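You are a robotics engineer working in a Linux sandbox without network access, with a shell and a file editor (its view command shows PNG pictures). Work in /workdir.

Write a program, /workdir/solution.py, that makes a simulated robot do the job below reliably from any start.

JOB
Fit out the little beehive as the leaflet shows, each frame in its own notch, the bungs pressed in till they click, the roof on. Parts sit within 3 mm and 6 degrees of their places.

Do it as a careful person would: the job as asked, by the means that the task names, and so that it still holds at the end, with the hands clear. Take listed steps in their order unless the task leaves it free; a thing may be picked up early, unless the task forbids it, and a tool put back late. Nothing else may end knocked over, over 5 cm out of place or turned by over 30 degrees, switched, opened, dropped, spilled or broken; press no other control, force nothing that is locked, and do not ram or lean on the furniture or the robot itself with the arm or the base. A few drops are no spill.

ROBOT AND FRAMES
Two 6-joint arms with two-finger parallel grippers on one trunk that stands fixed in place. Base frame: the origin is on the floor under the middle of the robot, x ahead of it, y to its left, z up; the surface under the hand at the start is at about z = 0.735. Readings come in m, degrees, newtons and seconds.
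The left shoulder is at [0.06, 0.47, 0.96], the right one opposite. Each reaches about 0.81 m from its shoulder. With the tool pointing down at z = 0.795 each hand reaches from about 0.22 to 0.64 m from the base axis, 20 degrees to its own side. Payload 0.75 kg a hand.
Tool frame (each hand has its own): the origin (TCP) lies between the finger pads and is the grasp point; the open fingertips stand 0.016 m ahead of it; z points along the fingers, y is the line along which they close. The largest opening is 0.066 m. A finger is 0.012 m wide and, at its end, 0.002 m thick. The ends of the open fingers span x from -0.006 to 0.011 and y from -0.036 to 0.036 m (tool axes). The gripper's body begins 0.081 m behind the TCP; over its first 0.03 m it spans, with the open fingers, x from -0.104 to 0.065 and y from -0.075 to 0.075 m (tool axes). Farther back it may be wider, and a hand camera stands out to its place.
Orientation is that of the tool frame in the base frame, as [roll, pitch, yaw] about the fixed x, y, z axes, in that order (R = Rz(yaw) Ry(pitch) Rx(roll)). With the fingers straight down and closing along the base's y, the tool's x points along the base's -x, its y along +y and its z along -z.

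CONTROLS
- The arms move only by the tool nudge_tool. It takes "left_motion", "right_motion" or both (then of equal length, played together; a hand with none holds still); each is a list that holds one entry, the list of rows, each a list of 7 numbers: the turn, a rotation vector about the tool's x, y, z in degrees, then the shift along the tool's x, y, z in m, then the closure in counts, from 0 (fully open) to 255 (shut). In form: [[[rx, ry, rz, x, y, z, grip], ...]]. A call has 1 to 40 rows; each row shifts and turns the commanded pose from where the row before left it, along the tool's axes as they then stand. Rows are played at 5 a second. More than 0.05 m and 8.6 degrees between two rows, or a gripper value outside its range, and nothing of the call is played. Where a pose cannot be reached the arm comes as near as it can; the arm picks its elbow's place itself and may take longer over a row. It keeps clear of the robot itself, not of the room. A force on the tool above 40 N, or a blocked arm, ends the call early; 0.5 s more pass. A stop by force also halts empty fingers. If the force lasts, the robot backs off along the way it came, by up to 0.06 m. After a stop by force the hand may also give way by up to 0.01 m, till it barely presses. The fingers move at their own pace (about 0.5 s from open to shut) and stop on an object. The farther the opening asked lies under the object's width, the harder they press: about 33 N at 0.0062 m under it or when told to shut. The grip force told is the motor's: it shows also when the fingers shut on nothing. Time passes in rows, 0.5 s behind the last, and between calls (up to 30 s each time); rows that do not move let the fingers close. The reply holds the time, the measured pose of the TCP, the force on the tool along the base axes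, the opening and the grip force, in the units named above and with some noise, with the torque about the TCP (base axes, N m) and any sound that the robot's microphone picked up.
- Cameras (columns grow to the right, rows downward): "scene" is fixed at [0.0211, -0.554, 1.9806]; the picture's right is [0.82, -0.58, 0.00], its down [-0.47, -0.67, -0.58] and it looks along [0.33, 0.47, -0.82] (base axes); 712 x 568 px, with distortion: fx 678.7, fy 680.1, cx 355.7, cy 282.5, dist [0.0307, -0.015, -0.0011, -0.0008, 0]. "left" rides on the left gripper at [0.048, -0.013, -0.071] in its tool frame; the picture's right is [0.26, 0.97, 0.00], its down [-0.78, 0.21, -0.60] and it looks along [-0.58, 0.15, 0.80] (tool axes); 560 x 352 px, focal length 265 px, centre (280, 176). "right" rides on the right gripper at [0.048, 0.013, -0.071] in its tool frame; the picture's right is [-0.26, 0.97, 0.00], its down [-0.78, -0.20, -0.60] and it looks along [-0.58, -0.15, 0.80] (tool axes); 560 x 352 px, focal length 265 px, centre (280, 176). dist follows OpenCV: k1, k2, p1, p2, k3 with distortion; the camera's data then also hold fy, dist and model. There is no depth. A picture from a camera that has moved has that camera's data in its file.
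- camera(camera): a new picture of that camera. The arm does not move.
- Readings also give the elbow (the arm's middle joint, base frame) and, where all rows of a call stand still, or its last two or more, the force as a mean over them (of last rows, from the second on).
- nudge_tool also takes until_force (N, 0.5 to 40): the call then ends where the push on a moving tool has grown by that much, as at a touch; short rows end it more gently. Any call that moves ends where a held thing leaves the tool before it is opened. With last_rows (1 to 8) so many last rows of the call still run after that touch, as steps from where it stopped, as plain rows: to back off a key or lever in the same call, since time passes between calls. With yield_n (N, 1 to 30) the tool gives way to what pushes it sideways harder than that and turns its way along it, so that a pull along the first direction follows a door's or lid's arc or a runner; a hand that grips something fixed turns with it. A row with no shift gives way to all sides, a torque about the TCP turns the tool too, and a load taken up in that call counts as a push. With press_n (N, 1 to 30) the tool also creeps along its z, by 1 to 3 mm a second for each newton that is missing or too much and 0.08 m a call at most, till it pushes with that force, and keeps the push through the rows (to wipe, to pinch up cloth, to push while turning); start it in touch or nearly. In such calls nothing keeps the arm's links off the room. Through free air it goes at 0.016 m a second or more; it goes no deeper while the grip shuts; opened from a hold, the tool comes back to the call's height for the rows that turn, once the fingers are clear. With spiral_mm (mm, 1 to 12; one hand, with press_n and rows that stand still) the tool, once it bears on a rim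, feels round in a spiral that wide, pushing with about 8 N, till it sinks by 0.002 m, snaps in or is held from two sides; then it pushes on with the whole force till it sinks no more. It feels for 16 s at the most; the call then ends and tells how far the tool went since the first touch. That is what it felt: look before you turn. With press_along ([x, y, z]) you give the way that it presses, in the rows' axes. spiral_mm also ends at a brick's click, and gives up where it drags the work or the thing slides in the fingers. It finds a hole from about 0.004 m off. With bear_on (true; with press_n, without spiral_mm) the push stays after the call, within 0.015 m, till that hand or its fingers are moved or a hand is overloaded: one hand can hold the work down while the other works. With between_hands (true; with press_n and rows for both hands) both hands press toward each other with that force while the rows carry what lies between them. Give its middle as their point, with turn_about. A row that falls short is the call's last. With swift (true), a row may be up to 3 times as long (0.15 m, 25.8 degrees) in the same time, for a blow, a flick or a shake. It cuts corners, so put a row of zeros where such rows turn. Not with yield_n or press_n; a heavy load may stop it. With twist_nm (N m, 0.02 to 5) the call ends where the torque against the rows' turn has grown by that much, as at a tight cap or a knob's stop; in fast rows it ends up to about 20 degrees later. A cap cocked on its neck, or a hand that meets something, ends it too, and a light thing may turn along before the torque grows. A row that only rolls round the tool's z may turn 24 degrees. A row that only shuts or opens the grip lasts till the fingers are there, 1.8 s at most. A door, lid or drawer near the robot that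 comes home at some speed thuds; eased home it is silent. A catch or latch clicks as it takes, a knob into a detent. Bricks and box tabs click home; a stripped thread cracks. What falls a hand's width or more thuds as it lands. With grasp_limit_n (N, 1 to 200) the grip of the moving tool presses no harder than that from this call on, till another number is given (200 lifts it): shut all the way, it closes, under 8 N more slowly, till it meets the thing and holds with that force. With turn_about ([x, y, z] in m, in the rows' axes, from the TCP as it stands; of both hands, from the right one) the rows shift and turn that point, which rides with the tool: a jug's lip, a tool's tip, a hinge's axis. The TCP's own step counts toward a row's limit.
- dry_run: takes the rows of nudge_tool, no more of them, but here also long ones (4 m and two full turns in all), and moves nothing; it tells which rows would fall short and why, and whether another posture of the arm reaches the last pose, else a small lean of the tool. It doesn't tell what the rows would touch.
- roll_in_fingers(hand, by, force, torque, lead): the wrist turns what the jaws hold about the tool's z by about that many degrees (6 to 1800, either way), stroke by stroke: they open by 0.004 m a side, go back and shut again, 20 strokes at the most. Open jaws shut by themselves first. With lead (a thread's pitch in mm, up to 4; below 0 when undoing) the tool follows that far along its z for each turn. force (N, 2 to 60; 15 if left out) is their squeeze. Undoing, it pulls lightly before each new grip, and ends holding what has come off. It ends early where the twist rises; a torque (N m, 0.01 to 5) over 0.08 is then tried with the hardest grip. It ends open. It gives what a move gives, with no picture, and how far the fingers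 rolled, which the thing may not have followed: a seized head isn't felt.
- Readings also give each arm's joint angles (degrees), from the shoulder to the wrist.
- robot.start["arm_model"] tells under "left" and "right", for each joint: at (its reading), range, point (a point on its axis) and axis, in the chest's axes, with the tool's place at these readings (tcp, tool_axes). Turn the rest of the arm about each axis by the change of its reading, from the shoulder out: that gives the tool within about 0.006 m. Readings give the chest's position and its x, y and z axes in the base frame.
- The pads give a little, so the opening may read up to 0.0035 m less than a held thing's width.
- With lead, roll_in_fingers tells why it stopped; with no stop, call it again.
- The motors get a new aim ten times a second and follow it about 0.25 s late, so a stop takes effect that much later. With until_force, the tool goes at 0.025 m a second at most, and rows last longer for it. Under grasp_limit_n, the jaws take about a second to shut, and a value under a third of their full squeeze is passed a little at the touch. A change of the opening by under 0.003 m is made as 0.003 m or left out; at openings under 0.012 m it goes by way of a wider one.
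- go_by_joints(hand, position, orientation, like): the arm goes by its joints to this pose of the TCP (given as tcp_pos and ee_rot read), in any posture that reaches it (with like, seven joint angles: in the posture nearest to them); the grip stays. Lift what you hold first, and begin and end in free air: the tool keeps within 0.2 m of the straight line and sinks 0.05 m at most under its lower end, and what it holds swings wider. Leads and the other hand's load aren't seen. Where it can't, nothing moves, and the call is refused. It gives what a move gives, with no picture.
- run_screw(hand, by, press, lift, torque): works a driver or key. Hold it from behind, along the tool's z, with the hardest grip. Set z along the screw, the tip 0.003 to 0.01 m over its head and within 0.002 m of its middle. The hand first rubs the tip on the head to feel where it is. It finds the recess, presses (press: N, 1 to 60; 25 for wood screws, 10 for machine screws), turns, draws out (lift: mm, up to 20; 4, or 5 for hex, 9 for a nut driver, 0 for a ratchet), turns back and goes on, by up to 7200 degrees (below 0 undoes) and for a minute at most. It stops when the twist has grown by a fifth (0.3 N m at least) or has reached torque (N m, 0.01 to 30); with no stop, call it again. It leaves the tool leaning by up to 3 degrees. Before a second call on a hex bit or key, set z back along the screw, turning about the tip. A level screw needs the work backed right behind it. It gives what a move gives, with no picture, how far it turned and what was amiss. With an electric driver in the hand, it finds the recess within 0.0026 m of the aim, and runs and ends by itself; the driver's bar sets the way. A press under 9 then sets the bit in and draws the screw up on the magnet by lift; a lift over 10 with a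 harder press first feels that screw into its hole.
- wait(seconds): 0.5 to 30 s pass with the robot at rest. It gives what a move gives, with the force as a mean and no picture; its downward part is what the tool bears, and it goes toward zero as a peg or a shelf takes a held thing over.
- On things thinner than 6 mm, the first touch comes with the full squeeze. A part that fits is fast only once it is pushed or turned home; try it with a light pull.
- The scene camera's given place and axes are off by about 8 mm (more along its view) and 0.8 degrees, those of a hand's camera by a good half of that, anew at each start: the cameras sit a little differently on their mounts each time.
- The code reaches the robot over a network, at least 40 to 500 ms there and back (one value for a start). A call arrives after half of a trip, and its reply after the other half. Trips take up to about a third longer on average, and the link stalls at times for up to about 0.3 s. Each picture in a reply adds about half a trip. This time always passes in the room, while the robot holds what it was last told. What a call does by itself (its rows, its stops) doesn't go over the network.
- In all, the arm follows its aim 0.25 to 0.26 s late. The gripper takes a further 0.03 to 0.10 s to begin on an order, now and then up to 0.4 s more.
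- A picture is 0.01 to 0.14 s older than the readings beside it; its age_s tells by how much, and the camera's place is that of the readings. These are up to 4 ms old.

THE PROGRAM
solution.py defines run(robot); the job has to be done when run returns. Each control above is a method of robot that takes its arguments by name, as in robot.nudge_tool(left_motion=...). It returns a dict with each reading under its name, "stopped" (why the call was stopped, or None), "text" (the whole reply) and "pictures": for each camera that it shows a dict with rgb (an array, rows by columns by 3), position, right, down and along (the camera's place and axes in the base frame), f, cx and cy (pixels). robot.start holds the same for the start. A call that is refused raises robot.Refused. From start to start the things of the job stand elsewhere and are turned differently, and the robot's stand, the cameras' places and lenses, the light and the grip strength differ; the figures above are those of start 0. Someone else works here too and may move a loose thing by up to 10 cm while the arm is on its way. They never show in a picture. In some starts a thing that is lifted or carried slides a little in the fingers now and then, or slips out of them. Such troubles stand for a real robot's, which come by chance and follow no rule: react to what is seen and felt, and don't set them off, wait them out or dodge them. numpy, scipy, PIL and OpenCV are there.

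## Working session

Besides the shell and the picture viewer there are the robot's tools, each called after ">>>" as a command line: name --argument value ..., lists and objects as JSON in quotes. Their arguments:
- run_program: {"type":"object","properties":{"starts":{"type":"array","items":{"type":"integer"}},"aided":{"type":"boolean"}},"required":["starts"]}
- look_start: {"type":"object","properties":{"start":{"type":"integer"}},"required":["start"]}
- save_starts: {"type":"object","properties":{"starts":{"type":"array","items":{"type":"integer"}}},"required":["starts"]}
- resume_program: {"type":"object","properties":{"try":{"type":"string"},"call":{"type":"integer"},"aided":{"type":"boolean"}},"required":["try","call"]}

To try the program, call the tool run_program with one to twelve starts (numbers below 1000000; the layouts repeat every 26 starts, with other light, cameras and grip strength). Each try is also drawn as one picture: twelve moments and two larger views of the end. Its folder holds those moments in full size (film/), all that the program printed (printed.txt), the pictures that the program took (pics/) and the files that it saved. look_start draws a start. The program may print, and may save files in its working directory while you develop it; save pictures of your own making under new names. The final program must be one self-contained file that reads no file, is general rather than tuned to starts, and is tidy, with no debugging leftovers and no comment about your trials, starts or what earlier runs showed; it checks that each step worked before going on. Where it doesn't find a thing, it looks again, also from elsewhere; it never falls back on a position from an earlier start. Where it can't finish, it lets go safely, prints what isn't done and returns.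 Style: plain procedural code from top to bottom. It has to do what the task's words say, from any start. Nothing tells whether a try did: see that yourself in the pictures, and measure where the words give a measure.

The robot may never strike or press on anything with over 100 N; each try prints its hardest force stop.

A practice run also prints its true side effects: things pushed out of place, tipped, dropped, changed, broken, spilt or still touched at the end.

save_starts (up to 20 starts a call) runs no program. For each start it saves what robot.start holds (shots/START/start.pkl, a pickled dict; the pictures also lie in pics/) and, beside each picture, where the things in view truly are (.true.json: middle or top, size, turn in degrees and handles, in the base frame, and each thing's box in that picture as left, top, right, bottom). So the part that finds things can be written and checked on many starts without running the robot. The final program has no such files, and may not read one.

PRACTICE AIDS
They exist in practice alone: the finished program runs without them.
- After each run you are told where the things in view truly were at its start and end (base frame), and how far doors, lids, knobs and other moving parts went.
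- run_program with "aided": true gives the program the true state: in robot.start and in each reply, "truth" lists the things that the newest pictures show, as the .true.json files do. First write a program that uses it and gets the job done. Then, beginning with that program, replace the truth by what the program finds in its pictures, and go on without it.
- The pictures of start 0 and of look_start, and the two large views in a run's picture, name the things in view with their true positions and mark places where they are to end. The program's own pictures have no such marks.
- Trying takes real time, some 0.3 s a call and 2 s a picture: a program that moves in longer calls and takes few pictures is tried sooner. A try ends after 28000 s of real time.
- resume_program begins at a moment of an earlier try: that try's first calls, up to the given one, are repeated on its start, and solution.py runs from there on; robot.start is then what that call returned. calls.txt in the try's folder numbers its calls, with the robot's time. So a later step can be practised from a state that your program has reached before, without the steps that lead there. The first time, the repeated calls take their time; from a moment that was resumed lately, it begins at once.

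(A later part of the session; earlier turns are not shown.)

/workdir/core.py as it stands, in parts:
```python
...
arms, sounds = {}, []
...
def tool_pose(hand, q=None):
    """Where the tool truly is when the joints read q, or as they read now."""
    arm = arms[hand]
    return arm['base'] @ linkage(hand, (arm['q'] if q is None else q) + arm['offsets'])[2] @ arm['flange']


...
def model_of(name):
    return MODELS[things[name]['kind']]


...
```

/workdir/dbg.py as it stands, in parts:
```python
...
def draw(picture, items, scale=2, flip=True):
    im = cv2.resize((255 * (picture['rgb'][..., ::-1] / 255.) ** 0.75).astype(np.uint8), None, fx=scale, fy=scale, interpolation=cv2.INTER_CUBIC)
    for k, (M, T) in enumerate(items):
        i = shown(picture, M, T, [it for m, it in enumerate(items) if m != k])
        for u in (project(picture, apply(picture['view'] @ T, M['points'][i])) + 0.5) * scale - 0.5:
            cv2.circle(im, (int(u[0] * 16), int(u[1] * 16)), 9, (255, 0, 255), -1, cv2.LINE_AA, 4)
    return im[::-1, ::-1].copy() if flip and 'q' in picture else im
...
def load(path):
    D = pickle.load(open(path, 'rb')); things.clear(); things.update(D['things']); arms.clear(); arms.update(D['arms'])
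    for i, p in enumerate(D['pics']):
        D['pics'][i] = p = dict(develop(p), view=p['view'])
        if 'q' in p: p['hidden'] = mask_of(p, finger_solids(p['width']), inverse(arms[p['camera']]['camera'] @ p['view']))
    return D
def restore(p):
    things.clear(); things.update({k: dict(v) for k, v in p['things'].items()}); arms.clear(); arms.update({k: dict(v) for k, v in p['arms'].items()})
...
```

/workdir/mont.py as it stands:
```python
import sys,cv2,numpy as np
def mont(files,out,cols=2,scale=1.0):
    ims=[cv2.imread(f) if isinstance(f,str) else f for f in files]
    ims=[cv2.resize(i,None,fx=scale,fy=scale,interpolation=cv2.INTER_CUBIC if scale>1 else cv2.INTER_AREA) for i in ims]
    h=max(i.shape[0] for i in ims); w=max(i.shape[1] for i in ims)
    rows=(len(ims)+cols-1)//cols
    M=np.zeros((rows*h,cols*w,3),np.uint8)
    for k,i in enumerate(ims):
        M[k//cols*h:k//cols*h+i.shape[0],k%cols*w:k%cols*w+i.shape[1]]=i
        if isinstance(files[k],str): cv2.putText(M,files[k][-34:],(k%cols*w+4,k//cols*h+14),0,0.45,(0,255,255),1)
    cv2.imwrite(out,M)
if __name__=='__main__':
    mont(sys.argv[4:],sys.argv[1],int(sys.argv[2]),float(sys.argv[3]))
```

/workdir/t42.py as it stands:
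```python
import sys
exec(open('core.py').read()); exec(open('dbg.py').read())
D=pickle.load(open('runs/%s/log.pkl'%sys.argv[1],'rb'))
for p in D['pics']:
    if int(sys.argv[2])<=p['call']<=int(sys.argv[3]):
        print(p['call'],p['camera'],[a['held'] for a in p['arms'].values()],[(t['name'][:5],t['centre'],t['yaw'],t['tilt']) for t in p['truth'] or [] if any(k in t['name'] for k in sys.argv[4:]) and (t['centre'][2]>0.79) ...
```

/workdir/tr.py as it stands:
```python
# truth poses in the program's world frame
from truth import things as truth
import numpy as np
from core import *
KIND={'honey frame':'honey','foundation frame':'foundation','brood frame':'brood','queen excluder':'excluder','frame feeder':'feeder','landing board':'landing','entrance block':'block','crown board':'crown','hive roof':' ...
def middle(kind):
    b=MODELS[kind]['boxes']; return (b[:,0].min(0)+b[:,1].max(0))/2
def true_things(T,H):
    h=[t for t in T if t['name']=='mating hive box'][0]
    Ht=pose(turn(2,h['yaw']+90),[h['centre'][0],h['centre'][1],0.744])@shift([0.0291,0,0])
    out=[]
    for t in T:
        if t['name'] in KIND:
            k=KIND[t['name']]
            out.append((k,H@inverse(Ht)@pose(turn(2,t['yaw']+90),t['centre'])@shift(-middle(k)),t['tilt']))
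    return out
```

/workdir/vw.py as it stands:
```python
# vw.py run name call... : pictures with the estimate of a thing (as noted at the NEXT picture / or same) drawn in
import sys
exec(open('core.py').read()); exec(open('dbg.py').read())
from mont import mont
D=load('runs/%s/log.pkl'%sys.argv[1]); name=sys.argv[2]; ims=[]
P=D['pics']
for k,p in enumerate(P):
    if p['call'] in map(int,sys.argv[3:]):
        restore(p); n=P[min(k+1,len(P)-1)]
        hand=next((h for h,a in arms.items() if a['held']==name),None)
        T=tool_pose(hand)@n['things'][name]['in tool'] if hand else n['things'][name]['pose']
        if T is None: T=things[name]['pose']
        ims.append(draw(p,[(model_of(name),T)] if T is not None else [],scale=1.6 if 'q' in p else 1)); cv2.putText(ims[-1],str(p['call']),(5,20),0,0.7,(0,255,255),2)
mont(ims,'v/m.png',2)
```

```bash
cd /workdir && grep -v "^   lower" runs/033_start1/notes.txt | sed -n '/PLAN queen/,$p' | grep -vE "\] (base|held|closed|hive 2|CHECK)" | cut -c1-170 | head -100
```

```text
[473 1015s] PLAN queen excluder right 5.623 (1, 0) [ 439.9 -113.6  830.3  179.9  -50.     0.2] True
[478 1041s] before queen excluder score 0.85 n 131 strain 1.1 at [ 452.2 -114.1  743.5    0.1   -0.     0.4] [ 1.  -0.4 -0.5  0.1 -0.   0.2] opening 0.032
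[499 1071s] gate 0.0933 end 0.0813 left -4.2 heights 76.3 78.5
[514 1090s] gate 0.0168 end 0 left -0.5 heights -2.9 -0.2
[514 1090s] seated queen excluder drop 0
[518 1097s] confirm queen excluder score 0.87 n 249 strain 0.1 at [553.    7.6 768.   -0.4   0.1   1. ]
[518 1097s] MISS queen excluder [ 0.5  -0.11  0.25] 0.4088
[518 1097s] MISS queen excluder [ 0.5  -0.11  0.25] 0.4088
[520 1101s] confirm feeder score 0.89 n 353 strain 0.4 at [ 453.  -178.9  744.8    0.2   -0.4    0.3]
[520 1101s] PLAN feeder right 5.337 (1, 0) [ 441.7 -179.4  830.9 -179.6  -45.4    0. ] True
[522 1106s] before feeder score 0.85 n 344 strain 0.3 at [ 452.4 -178.9  744.4    0.1   -0.2    0.2] [-0.6  0.  -0.4 -0.2  0.2 -0. ] opening 0.036
[541 1134s] gate 0.0901 end 0.0781 left -0.8 heights 74.1 77.9
[556 1152s] gate 0.0168 end 0 left 2.0 heights -2.7 1.2
[556 1152s] seated feeder drop 0
[561 1172s] HIVE MOVED [0.9 0.3 0.  0.  0.  0.8]
[561 1172s] confirm feeder score 0.95 n 207 strain 0.3 at [554.8 -20.5 773.3  -0.3  -0.8   1.8]
[561 1172s] MISS feeder [-1.05  0.29  2.39] 0.8638
[561 1172s] MISS feeder [-1.05  0.29  2.39] 0.8638
[565 1195s] confirm crown board score 0.93 n 722 strain 0.3 at [398.9 320.4 741.7  -2.2  -0.9  75.2]
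[565 1195s] PLAN crown board left 2.75 (1, 0) [395.3 311.1 768.6 177.3 -35.8  76.8] True
[567 1203s] before crown board score 0.90 n 632 strain 0.5 at [398.6 320.8 741.1  -2.2  -0.7  75.2] [ 0.3  0.4 -0.6  0.   0.1  0. ] opening 0.036
[587 1240s] gate 0.0045 end 0 left 1.3 heights -0.6 -0.2
[587 1240s] seated crown board drop 0
[594 1267s] confirm crown board score 0.78 n 735 strain 0.4 at [552.9  73.  857.4   0.   -0.1   1.9]
[594 1267s] MISS crown board [ 0.51 -1.37  0.56] 0.129
[594 1267s] MISS crown board [ 0.51 -1.37  0.56] 0.129
[596 1272s] confirm first bung score 0.78 n 72 strain 0.1 at [ 423.  -244.   744.2    0.7   -0.3   -0.2]
[596 1272s] PLAN first bung right 6.838 (1, 0) [ 429.1 -250.6  767.9  179.1  -30.3  135.2] False
[599 1288s] before first bung score 0.01 n 97 strain 0.0 at [ 423.  -244.   744.2    0.8   -0.3   -0.3] [-0.1  0.   0.   0.  -0.  -0. ] opening 0.05
[599 1288s] TROUBLE the first bung is no longer there
[604 1299s] spot first bung 2 score 0.77 n 113 strain 0.1 at [ 460.9 -314.8  744.     0.9    0.7    1.4]
[604 1299s] PLAN first bung right 6.856 (1, 0) [ 465.8 -322.7  767.8 -179.9  -31.1  121.3] False
[606 1310s] before first bung score 0.81 n 96 strain 0.5 at [ 461.2 -314.7  743.3    0.3    0.3    0.5] [ 0.3  0.1 -0.8 -0.6 -0.4 -0.9] opening 0.05
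[627 1340s] gate 0.006 end 0 left 0.8 heights -1.3 -0.1
[627 1340s] seated first bung drop 0
[631 1349s] confirm first bung score 0.80 n 62 strain 0.1 at [221.3 -37.2 735.6  -0.6  -0.1  44.5]
[631 1349s] PLAN first bung left 2.726 (1, 0) [ 229.4  -32.4  758.6 -179.4  -34.8 -150.9] True
[635 1368s] before first bung score 0.63 n 98 strain 1.6 at [220.9 -35.8 736.1  -0.8  -0.2  44.5] [ 0.7  1.3  0.5 -0.3 -0.1  0. ] opening 0.05
[651 1396s] gate 0.012 end 0.004 left 0.1 heights 4.1 5.3
[651 1396s] seated first bung drop 0.004
[655 1405s] confirm first bung score 0.78 n 103 strain 0.9 at [550.5 142.4 865.7   0.3   0.3 106.9]
[655 1405s] MISS first bung [-0.1   0.05  4.74] 0.5185
[655 1405s] MISS first bung [-0.1   0.05  4.74] 0.5185
[669 1435s] press 12 [ 2.   2.9 14.9] None
[670 1437s] bung heights [3.4]
[681 1451s] press 24 [ 0.  -3.7 12.3] snap
[682 1453s] bung heights [3.4 2.4]
[686 1471s] confirm second bung score 0.77 n 67 strain 0.2 at [ 483.7 -244.6  744.4   -2.2   -1.7   -0.1]
[686 1471s] PLAN second bung right 3.279 (1, 0) [ 474.3 -238.6  766.   178.5  -42.6  -29.1] True
[689 1484s] before second bung score 0.75 n 111 strain 0.3 at [ 482.9 -244.6  744.    -2.    -0.7   -0.2] [-0.8 -0.  -0.4  0.3  1.  -0.1] opening 0.05
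[709 1514s] gate 0.012 end 0.004 left 0.5 heights 4.6 4.9
[709 1514s] seated second bung drop 0.004
[713 1524s] confirm second bung score 0.83 n 92 strain 1.7 at [556.2   4.  866.2   1.1   1.5  46.8]
[713 1524s] MISS second bung [1.43 0.48 5.26] 1.894
[713 1524s] MISS second bung [1.43 0.48 5.26] 1.894
[726 1555s] press 12 [ 5.1  4.3 16.1] None
[727 1557s] bung heights [3.75]
[742 1575s] press 24 [18.2 14.1 29.6] None
[743 1577s] bung heights [3.75 0.69]
[745 1586s] confirm roof score 0.83 n 821 strain 0.8 at [ 671.9 -265.   743.9    0.    -0.3   92.6]
[745 1586s] PLAN roof right 8.333 (1, 0) [ 664.  -265.6  800.9 -179.7  -25.     2.4] False
[748 1603s] before roof score 0.81 n 357 strain 1.4 at [ 671.2 -264.2  743.6    0.     0.    92.6] [ 0.8  0.7 -0.7  0.   0.3  0.1] opening 0.038
[768 1637s] gate 0.006 end 0 left 1.2 heights -1.2 -0.3
[768 1637s] seated roof drop 0
[772 1647s] confirm roof score 0.85 n 705 strain 0.1 at [ 288.2 -121.2  733.7    0.2   -0.    -4.7]
[772 1647s] PLAN roof left 3.162 (1, 0) [ 289.  -110.7  788.9 -179.9  -44.8  -94.7] True
[776 1667s] before roof score 0.80 n 298 strain 5.3 at [ 286.3 -121.2  733.5    0.2    0.1   -4.7] [-1.8 -0.1 -2.1 -0.   0.1 -0.1] opening 0.038
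[804 1709s] gate 0.033 end 0 left 2.3 heights -0.1 1.6
[804 1709s] seated roof drop 0
[808 1719s] confirm roof score 0.62 n 688 strain 1.1 at [554.5  73.3 854.9   0.1   0.1   2. ]
[808 1719s] MISS roof [ 2.18 -1.19  1.12] 0.3066
[812 1739s] confirm roof score 0.71 n 523 strain 0.7 at [555.3  73.  855.    0.4  -0.    1.8]
[812 1739s] MISS roof [ 2.83 -1.68  1.24] 0.4298
[812 1739s] PLAN roof left 2.529 (1, 0) [ 554.9   83.3  908.3 -180.   -44.6  -88.3] True
[815 1757s] before roof score 0.71 n 298 strain 3.6 at [552.9  72.4 854.6   0.3   0.3   1.7] [-2.3 -0.5 -0.5 -0.1  0.3 -0.1] opening 0.038
[844 1794s] gate 0.033 end 0 left 2.6 heights 0.5 1.3
[844 1794s] seated roof drop 0
[850 1819s] confirm roof score 0.51 n 761 strain 2.7 at [556.2  74.9 853.7  -0.    0.5   1.9]
[850 1819s] MISS roof [ 4.06  0.47 -0.15] 0.5394
[852 1827s] confirm roof score 0.63 n 565 strain 4.4 at [555.2  73.3 855.    0.    0.    1.6]
[852 1827s] MISS roof [ 2.79 -1.15  1.22] 0.1972
[852 1827s] PLAN roof left 2.526 (1, 0) [554.9  84.  908.3 180.  -45.  -88.4] True
[855 1845s] before roof score 0.74 n 298 strain 3.2 at [553.3  72.4 854.5   0.2   0.3   1.7] [-1.9 -0.8 -0.5  0.2  0.3  0.1] opening 0.038
[885 1884s] gate 0.033 end 0 left 2.5 heights 0.1 1.1
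[885 1884s] seated roof drop 0
[890 1903s] confirm roof score 0.75 n 690 strain 1.6 at [554.9  74.  856.4   0.   -1.6   1.7]
[890 1903s] MISS roof [ 1.72 -0.42  2.63] 1.581
[892 1907s] confirm roof score 0.53 n 675 strain 5.2 at [554.6  72.5 855.6   0.2  -0.2   1.9]
[892 1907s] MISS roof [ 2.04 -2.04  1.81] 0.3416
[892 1907s] PLAN roof left 2.519 (1, 0) [ 554.    83.   908.9 -179.7  -44.8  -88.4] True
[895 1919s] before roof score 0.73 n 298 strain 1.9 at [553.5  72.6 854.3   0.2   0.2   1.8] [-1.1  0.1 -1.3 -0.1  0.4 -0.1] opening 0.038
[925 1955s] gate 0.033 end 0 left 3.0 heights 0.0 2.1
[925 1955s] seated roof drop 0
[929 1963s] confirm roof score 0.52 n 696 strain 2.2 at [554.9  72.1 854.    0.7   0.6   1.5]
[929 1963s] MISS roof [ 2.76 -2.64  0.22] 0.9125
[931 1973s] confirm roof score 0.86 n 797 strain 1.5 at [554.6  72.6 854.6   0.1   0.1   1.7]
[931 1973s] MISS roof [ 2.2  -1.83  0.84] 0.1616
[931 1973s] PLAN roof left 2.528 (1, 0) [554.4  83.3 907.9 179.8 -44.9 -88.2] True
[934 1984s] before roof score 0.73 n 296 strain 1.4 at [553.2  72.4 854.1   0.1   0.2   1.8] [-1.3 -0.2 -0.5  0.   0.1  0.1] opening 0.038
[964 2029s] gate 0.033 end 0 left 2.6 heights 0.2 1.2
```

```bash
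cd /workdir && grep -v "^   lower" runs/033_start1/notes.txt | sed -n '/^\[776 /,/^\[815 /p' | cut -c1-170; python3 vw.py 033_start1 roof 776 785 787 804 808 812 2>&1 | tail -3
```

```text
[776 1667s] before roof score 0.80 n 298 strain 5.3 at [ 286.3 -121.2  733.5    0.2    0.1   -4.7] [-1.8 -0.1 -2.1 -0.   0.1 -0.1] opening 0.038
[781 1676s] closed 0.0156 0.016
[783 1678s] held roof score 0.74 n 265 [-1.6 -0.   1.6 -0.3  1.3  0.2] width 15.6
[785 1687s] held roof score 0.75 n 266 [ 0.1 -0.   0.2 -0.  -0.1 -0. ] width 15.6
[785 1687s] base score 0.00 n 0 strain 0.0 [0. 0. 0. 0. 0. 0.]
[804 1709s] held roof score 0.74 n 272 [ 0.1 -0.  -0.2  0.7 -0.1  0.1] width 15.6
[804 1709s] base score 0.00 n 0 strain 0.0 [0. 0. 0. 0. 0. 0.]
[804 1709s] gate 0.033 end 0 left 2.3 heights -0.1 1.6
[804 1709s] seated roof drop 0
[808 1719s] hive 2 score 0.75 n 197 [-0.7 -0.6 -0.7 -0.1  0.1 -0.1]
[808 1719s] confirm roof score 0.62 n 688 strain 1.1 at [554.5  73.3 854.9   0.1   0.1   2. ]
[808 1719s] MISS roof [ 2.18 -1.19  1.12] 0.3066
[812 1739s] hive 2 score 0.79 n 265 [-0.1 -0.4 -0.8 -0.1 -0.  -0. ]
[812 1739s] confirm roof score 0.71 n 523 strain 0.7 at [555.3  73.  855.    0.4  -0.    1.8]
[812 1739s] MISS roof [ 2.83 -1.68  1.24] 0.4298
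[812 1739s] PLAN roof left 2.529 (1, 0) [ 554.9   83.3  908.3 -180.   -44.6  -88.3] True
[815 1757s] before roof score 0.71 n 298 strain 3.6 at [552.9  72.4 854.6   0.3   0.3   1.7] [-2.3 -0.5 -0.5 -0.1  0.3 -0.1] opening 0.038
```

View /workdir/v/m.png

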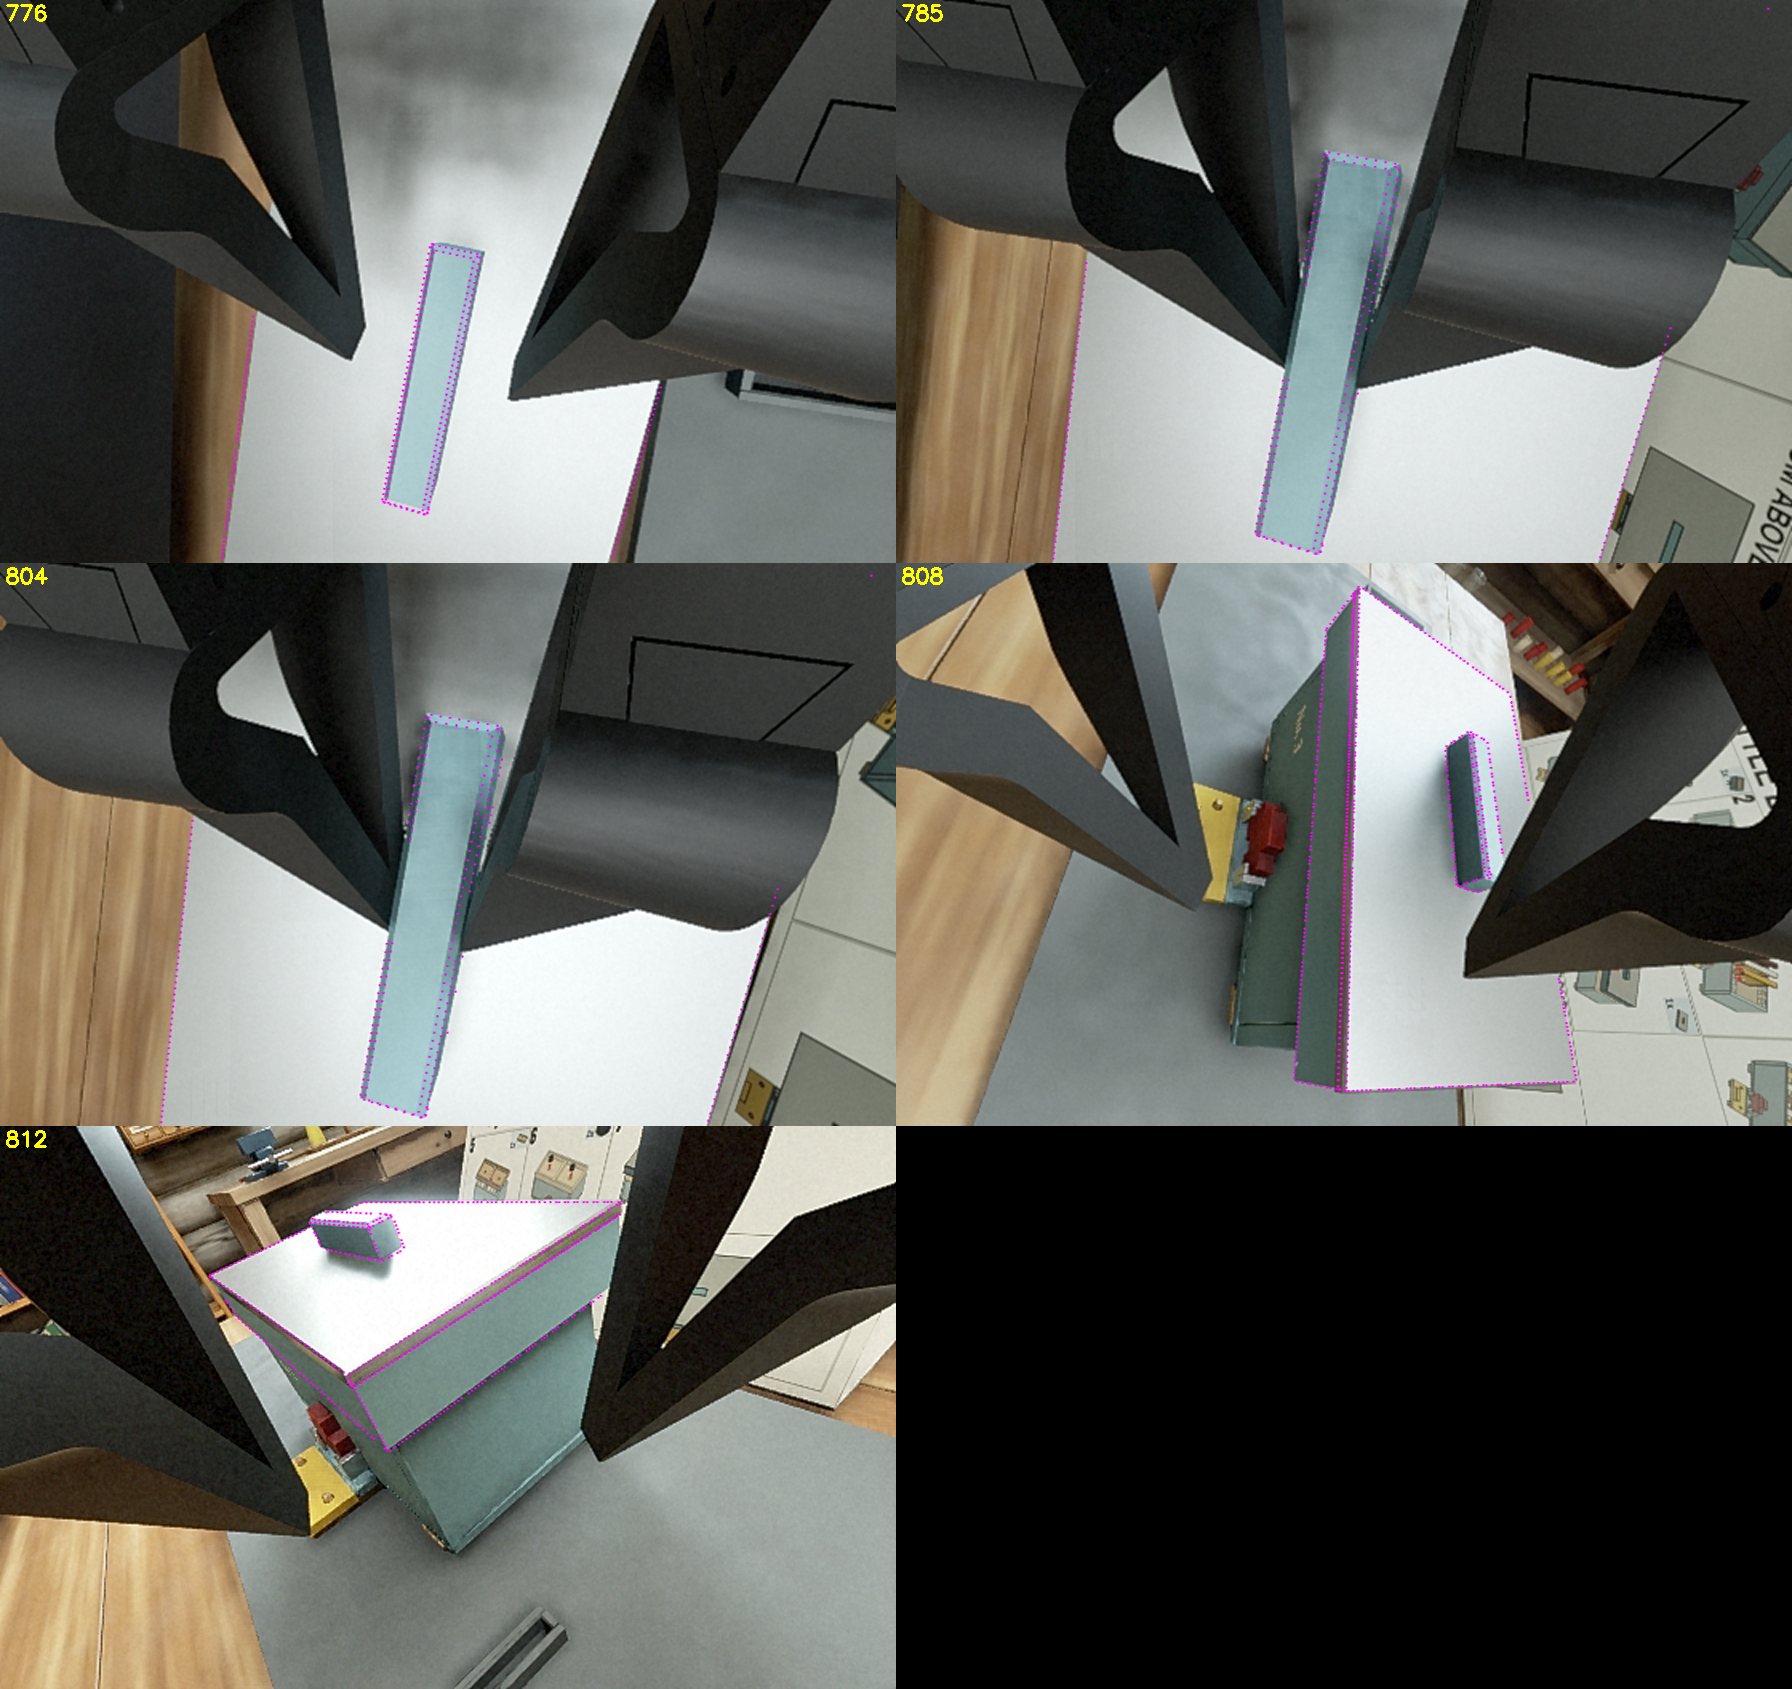

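```bash
cd /workdir && grep -v "^   lower" runs/033_start1/notes.txt | sed -n '/^\[567 /,/^\[594 .*MISS/p' | cut -c1-170;  grep -v "^   lower" runs/033_start4/notes.txt | sed -n '/PLAN crown/,$p' | cut -c1-170; grep misfits runs/033_start1/notes.txt; cat t25.py
```

```text
[567 1203s] before crown board score 0.90 n 632 strain 0.5 at [398.6 320.8 741.1  -2.2  -0.7  75.2] [ 0.3  0.4 -0.6  0.   0.1  0. ] opening 0.036
[573 1212s] closed 0.0133 0.014
[575 1214s] held crown board score 0.87 n 331 [ 0.5 -0.  -0.8  0.7  0.6 -0.3] width 13.3
[578 1229s] held crown board score 0.82 n 317 [-0.  -0.1  0.1 -0.1 -0.1 -0. ] width 13.3
[578 1229s] base score 0.00 n 0 strain 0.0 [0. 0. 0. 0. 0. 0.]
[587 1240s] held crown board score 0.80 n 305 [-0.  -0.  -0.1 -0.2  0.1 -0. ] width 13.3
[587 1240s] base score 0.00 n 0 strain 0.0 [0. 0. 0. 0. 0. 0.]
[587 1240s] gate 0.0045 end 0 left 1.3 heights -0.6 -0.2
[587 1240s] seated crown board drop 0
[594 1267s] hive 2 score 0.73 n 390 [-0.4 -0.2 -0.3 -0.1  0.  -0.1]
[594 1267s] confirm crown board score 0.78 n 735 strain 0.4 at [552.9  73.  857.4   0.   -0.1   1.9]
[594 1267s] MISS crown board [ 0.51 -1.37  0.56] 0.129
[536 1153s] PLAN crown board left 3.657 (1, 0) [ 495.1  385.7  767.9 -177.7  -39.4  167.2] True
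[538 1159s] before crown board score 0.94 n 698 strain 0.5 at [485.7 386.8 741.3   1.8   0.2 168.8] [-0.5 -0.1 -0.3 -0.1 -0.4  0.1] opening 0.036
[544 1168s] closed 0.0135 0.014
[546 1170s] held crown board score 0.84 n 288 [ 1.2 -0.2  0.2  0.1  1.   0. ] width 13.5
[549 1185s] held crown board score 0.87 n 336 [-1.3  0.   3.8  0.6 -0.3 -0.2] width 13.5
[549 1185s] base score 0.00 n 0 strain 0.0 [0. 0. 0. 0. 0. 0.]
[557 1194s] held crown board score 0.86 n 337 [-0.  -0.  -0.   0.   0.  -0.1] width 13.5
[557 1194s] base score 0.00 n 0 strain 0.0 [0. 0. 0. 0. 0. 0.]
[557 1194s] gate 0.0045 end 0 left 2.2 heights -0.4 0.3
[557 1194s] seated crown board drop 0
[564 1221s] hive 2 score 0.68 n 250 [-0.2  2.4  0.5  0.1 -0.   0.3]
[564 1221s] HIVE MOVED [-0.1  1.6  0.   0.   0.   0.3]
[564 1221s] confirm crown board score 0.81 n 630 strain 1.3 at [580.3 -14.9 856.5  -0.1  -0.2  -0.4]
[564 1221s] MISS crown board [ 1.13 -2.39 -0.33] 0.283
[566 1226s] hive 2 score 0.71 n 285 [ 0.2 -0.8 -0.2 -0.1 -0.1 -0.1]
[566 1226s] confirm crown board score 0.81 n 746 strain 1.1 at [580.1 -13.9 857.    0.1  -0.   -0.1]
[566 1226s] MISS crown board [ 1.   -1.36  0.19] 0.1058
[566 1226s] CHECKPOINT
[568 1230s] confirm first bung score 0.76 n 82 strain 0.1 at [ 446.7 -327.2  744.7   -0.4   -1.2    0.8]
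[18 75s] misfits left [ 3.88  5.59  2.65  4.12  2.48 47.38]
[35 147s] misfits right [0.49 0.62 1.18 0.85 0.99 0.89]
from solution import *
from tr import true_things, truth, middle
import sys
for s in map(int,sys.argv[1:]):
    D=load(f'runs/019_start{s}/log.pkl'); H=things['hive']['pose']; del things['clutter']
    tt=true_things(truth(s),H)
    pics=[p for p in D['pics'] if p['tag']=='survey' or p['camera']=='scene']
    for n,(k,T,tilt) in enumerate(tt):
        if k in FRAMES or k=='excluder': put_thing(k+str(n),k,T)
    for name,k in [(k,k) for k in ('roof','feeder','crown','landing','block')]+[('bung 1','bung'),('bung 2','bung')]:
        put_thing(name,k,None); t=time.time(); DEBUG.clear()
        ok=spot_part(name,pics,[0.5,0],1)
        def err(T):
            return min(np.linalg.norm(apply(T,[middle(k)])[0]-apply(U,[middle(k)])[0]) for kk,U,_ in tt if kk==k)*1000
        F=sorted(DEBUG,key=merit,reverse=True)
        good=[f for f in F if err(f['pose'])<8]; bad=[f for f in F if err(f['pose'])>=8]
        sh=lambda f:'%.2f n%d m%.0f t%.2f%s'%(f['score'],f['count'],merit(f),f['tint'],'I'*int(f['inside']))
        T=things[name]['pose']
        print(s,name,ok,'%.0fs'%(time.time()-t),'err %.1f tilt %.0f'%(err(T),np.degrees(np.arccos(T[2,2]))) if ok else '','| good',[sh(f) for f in good[:1]],'bad',[sh(f) for f in bad[:2]],flush=True)
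```

```bash
cd /workdir && grep -v "^   lower" runs/033_start0/notes.txt | grep -vE "\] (base|held|closed|hive 2|CHECK|holder)" | cut -c1-150 | sed -n '10,120p' | grep -vE "confirm (frame|queen)|before (frame|queen)" | head -84
```

```text
[68 291s] spot entrance block 13 NOT FOUND
[79 336s] spot entrance block 17 NOT FOUND
[84 358s] spot entrance block 2 NOT FOUND
[90 380s] spot entrance block 4 NOT FOUND
[101 430s] spot entrance block 8 NOT FOUND
[121 495s] spot entrance block 16 NOT FOUND
[121 495s] TROUBLE the entrance block was not found
[128 527s] spot entrance block 2 NOT FOUND
[133 550s] spot entrance block 4 NOT FOUND
[142 581s] spot entrance block 8 NOT FOUND
[162 643s] spot entrance block 16 score 0.70 n 374 strain 4.2 at [ 476.5 -356.   749.1 -132.7   76.7   88.1]
[162 643s] PLAN entrance block right 11.64 (1, 0) [ 452.3 -379.3  758.7  170.2   -5.8 -137.5] False
[164 656s] before entrance block score 0.82 n 123 strain 1.5 at [ 475.6 -355.8  749.4 -129.4   76.6   91.1] [ 0.9 -0.6  0.8  0.4 -0.5 -0.5] opening 0.
[184 682s] gate 0.006 end 0 left -0.3 heights -2.5 -2.2
[184 682s] seated entrance block drop 0
[191 706s] confirm entrance block score 0.75 n 89 strain 0.1 at [378.2 -44.2 740.9 -56.3  89.7 130.7]
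[191 706s] PLAN entrance block left 6.478 (1, 0) [ 338.4  -49.2  756.5  179.7   24.8 -173.1] True
[193 710s] before entrance block score 0.76 n 167 strain 0.8 at [378.1 -44.2 739.2 -11.9  89.1 175. ] [ 1.9 -0.   0.1  0.  -0.7  0.1] opening 0.048
[219 748s] gate 0.018 end 0 left 1.0 heights 2.1 3.7
[219 748s] seated entrance block drop 0
[223 760s] confirm entrance block score 0.81 n 64 strain 0.2 at [500.3  82.7 765.    0.5  -0.6  -0.7]
[223 760s] MISS entrance block [ 0.66 -0.02 -0.77] 0.8048
[223 760s] MISS entrance block [ 0.66 -0.02 -0.77] 0.8048
[226 776s] confirm landing board score 0.82 n 166 strain 0.5 at [ 399.2 -325.2  744.3   -0.3    0.6   -0.7]
[226 776s] PLAN landing board right 9.279 (1, 0) [ 393.  -325.   768.5 -179.7  -25.6  179.2] False
[228 781s] before landing board score 0.80 n 205 strain 0.5 at [ 399.3 -325.4  743.7   -0.1    0.    -0.7] [ 0.1 -0.1 -0.7  0.2 -0.6 -0. ] opening 0.0
[248 807s] gate 0.006 end 0 left 1.9 heights -0.3 0.1
[248 807s] seated landing board drop 0
[252 813s] confirm landing board score 0.82 n 174 strain 0.5 at [293.2 -22.2 735.1  -0.9  -0.7 -17.2]
[252 813s] PLAN landing board left 3.932 (1, 0) [ 283.2  -18.7  761.9 -179.1   -4.3  162.8] True
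[257 833s] before landing board score 0.02 n 240 strain 0.3 at [293.4 -22.8 735.8  -1.1  -0.6 -17.2] [ 0.4 -0.5 -0.  -0.1  0.1 -0. ] opening 0.058
[257 833s] TROUBLE the landing board is no longer there
[262 842s] spot landing board 2 score 0.77 n 220 strain 0.3 at [277.3  55.6 734.8   0.3   0.6 -32. ]
[262 842s] PLAN landing board left 4.994 (1, 0) [269.6  60.3 761.2 179.7 -10.6 148.1] True
[264 849s] before landing board score 0.85 n 226 strain 0.4 at [277.3  55.9 734.7   0.4  -0.1 -32. ] [-0.1  0.2 -0.7  0.1 -0.7 -0. ] opening 0.058
[285 873s] gate 0.013 end 0 left 1.2 heights -0.5 0.5
[285 873s] seated landing board drop 0
[289 880s] confirm landing board score 0.82 n 147 strain 0.2 at [467.4  81.9 756.1  -0.9  -0.2  -0.5]
[289 880s] MISS landing board [ 0.39 -0.84  0.31] 0.9422
[289 880s] MISS landing board [ 0.39 -0.84  0.31] 0.9422
[291 884s] PLAN frame 5 left 3.713 (1, 0) [643.  372.7 829.9 179.2 -30.1   0.1] True
[314 918s] gate 0.0878 end 0.0758 left -2.3 heights 72.7 73.7
[326 931s] gate 0.0168 end 0 left 5.5 heights 1.4 6.3
[326 931s] seated frame 5 drop 0
[330 938s] MISS frame 5 [-1.42 -0.82  1.51] 1.483
[330 938s] MISS frame 5 [-1.42 -0.82  1.51] 1.483
[332 943s] PLAN frame 4 left 3.101 (1, 0) [ 645.   268.1  830.8 -179.3  -25.    -0.5] True
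[335 950s] hover again [-1.    3.09  0.45]
[346 965s] hover again [-3.56 -1.75 -3.21]
[355 973s] gate 0.0878 end 0.0758 left -1.6 heights 73.8 75.4
[368 986s] gate 0.0168 end 0 left 2.2 heights 0.5 2.7
[368 986s] seated frame 4 drop 0
[373 1005s] MISS frame 4 [ 0.41 -0.52  2.25] 0.9173
[373 1005s] MISS frame 4 [ 0.41 -0.52  2.25] 0.9173
[375 1011s] PLAN frame 3 left 5.212 (1, 0) [648.2 476.5 833.1 178.9  10.9 179.4] True
[396 1044s] gate 0.0878 end 0.0758 left -2.5 heights 72.8 74.7
[404 1053s] gate 0.0168 end 0 left 17.5 heights 13.5 17.0
[412 1061s] gate 0.0168 end 0 left 19.1 heights 17.0 17.1
[421 1069s] gate 0.0168 end 0 left 18.6 heights 14.5 17.1
[431 1079s] gate 0.0168 end 0 left 15.6 heights 12.5 14.5
[441 1089s] gate 0.0168 end 0 left 15.0 heights 11.0 14.3
[452 1100s] gate 0.0168 end 0 left 16.5 heights 14.5 14.8
[461 1108s] gate 0.0168 end 0 left 15.6 heights 12.6 14.7
[472 1119s] gate 0.0168 end 0 left 16.8 heights 14.8 15.2
[473 1121s] TROUBLE the frame 3 does not go into its place
[489 1137s] gate 0.0878 end 0.0758 left 0.2 heights 75.4 76.9
[498 1147s] gate 0.0168 end 0 left 16.2 heights 14.7 14.8
[508 1156s] gate 0.0168 end 0 left 16.9 heights 14.8 15.0
[517 1164s] gate 0.0168 end 0 left 16.5 heights 13.5 15.0
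[528 1175s] gate 0.0168 end 0 left 17.5 heights 14.9 17.3
[538 1184s] gate 0.0168 end 0 left 16.5 heights 14.4 14.9
[548 1194s] gate 0.0168 end 0 left 17.4 heights 14.8 16.3
[560 1205s] gate 0.0168 end 0 left 12.2 heights 6.6 13.3
[567 1213s] gate 0.0168 end 0 left 22.0 heights 17.4 24.1
[568 1215s] TROUBLE the frame 3 does not go into its place
[584 1231s] gate 0.0878 end 0.0758 left -0.7 heights 73.5 76.5
[594 1241s] gate 0.0168 end 0 left 15.8 heights 13.5 14.9
[604 1251s] gate 0.0168 end 0 left 14.8 heights 10.8 14.7
[614 1261s] gate 0.0168 end 0 left 15.6 heights 12.1 15.0
[623 1270s] gate 0.0168 end 0 left 16.5 heights 14.5 15.1
[632 1278s] gate 0.0168 end 0 left 16.8 heights 14.5 15.1
[642 1288s] gate 0.0168 end 0 left 15.6 heights 13.6 16.7
[651 1296s] gate 0.0168 end 0 left 17.0 heights 13.8 17.1
[666 1310s] gate 0.0168 end 0 left 1.0 heights -0.7 0.2
```

```bash
cd /workdir && sed -n '/^\[375 .*PLAN/,/^\[441 .*gate/p' runs/033_start0/notes.txt | cut -c1-400; python3 t42.py 033_start0 396 472 brood mating | cut -c1-200; python3 vw.py 033_start0 "frame 3" 412 452
```

```text
[375 1011s] PLAN frame 3 left 5.212 (1, 0) [648.2 476.5 833.1 178.9  10.9 179.4] True
[377 1020s] before frame 3 score 0.86 n 105 strain 1.0 at [654.1 477.7 744.    1.2  -0.6  -0.9] [-0.5 -0.4 -0.8  0.1  0.3 -0.5] opening 0.04
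   lower 1.4 0.7 -12.1 r0.2 o0 f4 | 1.6 0.8 -6.7 r0.5 o0 f3 | -0.9 0.5 -4.3 r0.3 o1 f3 | -0.7 0.4 -2.6 r0.4 o2 f4 | -0.6 0.2 -0.2 r0.4 o1 f4 (5)
[383 1027s] closed 0.0171 0.018
[385 1029s] held frame 3 score 0.93 n 89 [-4.7 -0.4  1.3  0.4  1.1 -0.8] width 17.1
[387 1035s] held frame 3 score 0.90 n 93 [ 0.7  0.1  0.5 -0.4  0.8  0. ] width 16.8
[387 1035s] base score 0.76 n 626 strain 0.6 [ 0.6  0.   0.   0.  -0.1  0.1]
   lower -0.6 -1.1 -22.3 r0.4 o0 f3 | -1.4 -0.4 -19.4 r0.4 o1 f3 | 0.6 0.8 -14.5 r0.3 o0 f4 | 1.9 0.1 -8.7 r0.6 o0 f4 | 1.3 0.7 -8.5 r0.4 o3 f3 | 1.8 -0.1 -4.3 r0.8 o2 f0 | 1.0 0.6 -2.5 r0.7 o3 f2 | 1.5 0.2 2.5 r1.1 o1 f1 (8)
[396 1044s] held frame 3 score 0.89 n 91 [ 0.3 -0.  -0.2 -0.  -0.1  0.1] width 16.8
[396 1044s] base score 0.81 n 563 strain 0.5 [ 0.5 -0.   0.   0.  -0.1  0.1]
[396 1044s] gate 0.0878 end 0.0758 left -2.5 heights 72.8 74.7
   lower 1.1 0.9 -30.7 r0.2 o0 f3 | -0.0 0.1 -25.9 r0.1 o0 f2 | -0.4 0.3 -23.7 r0.2 o2 f3 | -0.1 0.1 -19.4 r0.3 o1 f2 | -0.1 0.2 -19.3 r0.3 o3 f2 | -0.3 0.3 -18.6 r0.2 o4 f6 | -0.6 0.2 -17.5 r0.2 o4 f9 (7)
[404 1053s] held frame 3 score 0.78 n 108 [0.4 0.7 0.2 0.4 1.7 0.4] width 16.8
[404 1053s] base score 0.79 n 327 strain 0.7 [ 0.5 -0.1 -0.1 -0.  -0.1  0.1]
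[404 1053s] gate 0.0168 end 0 left 17.5 heights 13.5 17.0
   lower 1.3 -1.8 -29.9 r0.5 o0 f2 | -0.7 0.7 -27.2 r0.4 o1 f4 | 0.1 1.1 -24.0 r0.3 o2 f3 | -0.3 -0.4 -19.9 r0.3 o1 f3 | -0.2 -0.1 -19.1 r0.3 o3 f3 | -0.6 0.4 -19.1 r0.3 o4 f7 (6)
[412 1061s] held frame 3 score 0.79 n 121 [-0.6 -0.1  0.4 -0.   0.2  0.2] width 16.8
[412 1061s] base score 0.79 n 334 strain 0.6 [ 0.4 -0.3 -0.1 -0.  -0.   0.1]
[412 1061s] gate 0.0168 end 0 left 19.1 heights 17.0 17.1
   lower -0.7 0.4 -31.4 r0.6 o0 f2 | -0.7 1.0 -28.2 r0.4 o1 f4 | 0.2 0.8 -23.7 r0.2 o0 f3 | 0.7 0.2 -21.0 r0.2 o1 f3 | 0.3 0.4 -18.6 r0.3 o1 f4 | 0.1 0.7 -18.5 r0.2 o3 f5 | -0.2 1.1 -18.6 r0.3 o4 f6 (7)
[421 1069s] held frame 3 score 0.87 n 116 [ 0.9 -0.   1.1 -0.  -1.3  0.3] width 16.8
[421 1069s] base score 0.79 n 345 strain 0.6 [ 0.5 -0.1 -0.1 -0.  -0.   0.1]
[421 1069s] gate 0.0168 end 0 left 18.6 heights 14.5 17.1
   lower 0.2 2.5 -31.4 r0.4 o0 f3 | 0.2 1.9 -28.1 r0.4 o1 f3 | -0.2 -0.3 -23.8 r0.5 o0 f3 | -0.2 -0.7 -21.5 r0.5 o1 f4 | -0.5 -1.0 -18.5 r0.4 o1 f4 | -0.5 -1.3 -16.5 r0.5 o1 f4 | -0.6 -1.0 -16.0 r0.4 o3 f6 | -1.0 -0.5 -15.6 r0.2 o6 f8 (8)
[431 1079s] held frame 3 score 0.87 n 133 [-0.4  0.   0.1  0.1  0.8  0.2] width 16.8
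[431 1079s] base score 0.79 n 322 strain 0.9 [ 0.4 -0.1 -0.4  0.  -0.   0.1]
[431 1079s] gate 0.0168 end 0 left 15.6 heights 12.5 14.5
   lower -1.0 -0.3 -28.7 r0.2 o0 f3 | -1.0 0.7 -25.9 r0.1 o1 f2 | 0.7 -1.3 -18.4 r0.4 o0 f2 | 0.7 -1.4 -18.1 r0.4 o1 f-0 | 0.4 -1.7 -16.8 r0.5 o2 f0 | 0.2 -1.5 -16.3 r0.5 o4 f4 | -0.2 -0.8 -15.9 r0.4 o7 f4 | -1.4 0.5 -15.0 r0.3 o9 f7 (8)
[441 1089s] held frame 3 score 0.83 n 153 [-0.   0.1 -0.1  0.1  1.8  0.2] width 17.1
[441 1089s] base score 0.77 n 305 strain 0.9 [ 0.4 -0.3 -0.3 -0.  -0.   0.1]
[441 1089s] gate 0.0168 end 0 left 15.0 heights 11.0 14.3
396 left ['frame 3', None] [('matin', [0.522, 0.114, 0.802], -90.0, 0), ('brood', [0.546, 0.143, 0.889], -90.0, 1)]
404 left ['frame 3', None] [('matin', [0.522, 0.114, 0.802], -90.0, 0), ('brood', [0.547, 0.144, 0.831], -90.0, 1)]
412 left ['frame 3', None] [('matin', [0.522, 0.114, 0.802], -90.0, 0), ('brood', [0.548, 0.143, 0.833], -90.0, 1)]
421 left ['frame 3', None] [('matin', [0.522, 0.114, 0.802], -90.0, 0), ('brood', [0.547, 0.142, 0.833], -90.0, 1)]
431 left ['frame 3', None] [('matin', [0.522, 0.114, 0.802], -90.0, 0), ('brood', [0.547, 0.144, 0.831], -90.0, 2)]
441 left ['frame 3', None] [('matin', [0.522, 0.114, 0.802], -90.0, 0), ('brood', [0.547, 0.143, 0.83], -90.0, 2)]
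452 left ['frame 3', None] [('matin', [0.522, 0.114, 0.802], -90.0, 0), ('brood', [0.546, 0.145, 0.832], -90.0, 1)]
461 left ['frame 3', None] [('matin', [0.522, 0.114, 0.802], -90.0, 0), ('brood', [0.548, 0.144, 0.831], -90.0, 1)]
472 left ['frame 3', None] [('matin', [0.522, 0.114, 0.802], -90.0, 0), ('brood', [0.546, 0.144, 0.832], -90.0, 1)]
```

View /workdir/v/m.png

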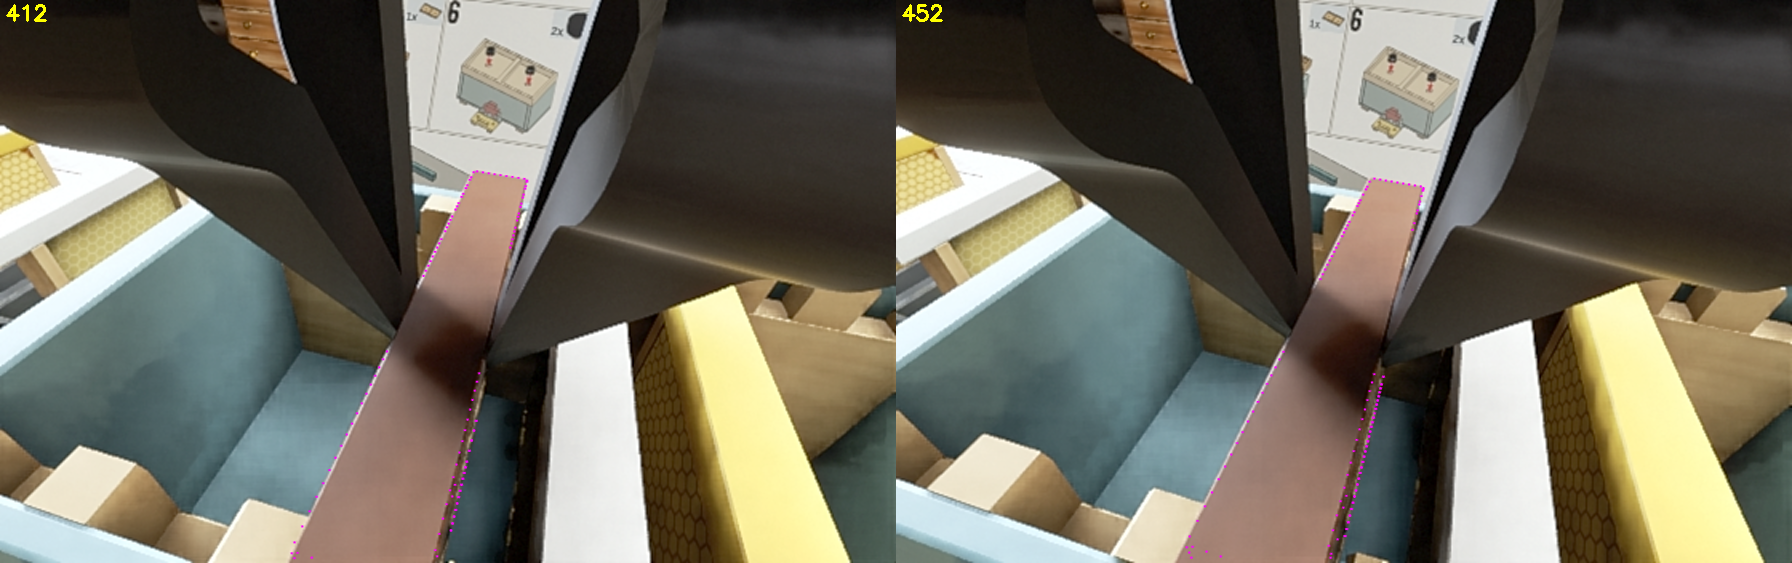

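```bash
cd /workdir && cat > t47.py <<'E'
import sys
exec(open('core.py').read()); exec(open('dbg.py').read())
from mont import mont
ims=[]
for run,calls in (('033_start0',(385,300,343)),('033_start3',(429,)),('033_start1',(530,))):
    D=load('runs/%s/log.pkl'%run); P=D['pics']
    for c in calls:
        k=min((k for k,p in enumerate(P) if 'q' in p and p['arms'][p['camera']]['held']),key=lambda k:abs(P[k]['call']-c)); p=P[k]; restore(p); hand=p['camera']; name=arms[hand]['held']
        T=tool_pose(hand)@P[k+1]['things'][name]['in tool']
        for items in ([],[(model_of(name),T)]):
            im=draw(p,items,scale=2.6); ims.append(im[:, 480:1000] if hand=='left' else im[:,456:976])
mont([cv2.resize(i,None,fx=.75,fy=.75,interpolation=cv2.INTER_AREA) for i in ims],'v/m.png',5)
E
python3 t47.py
```

```text
(no output)
```

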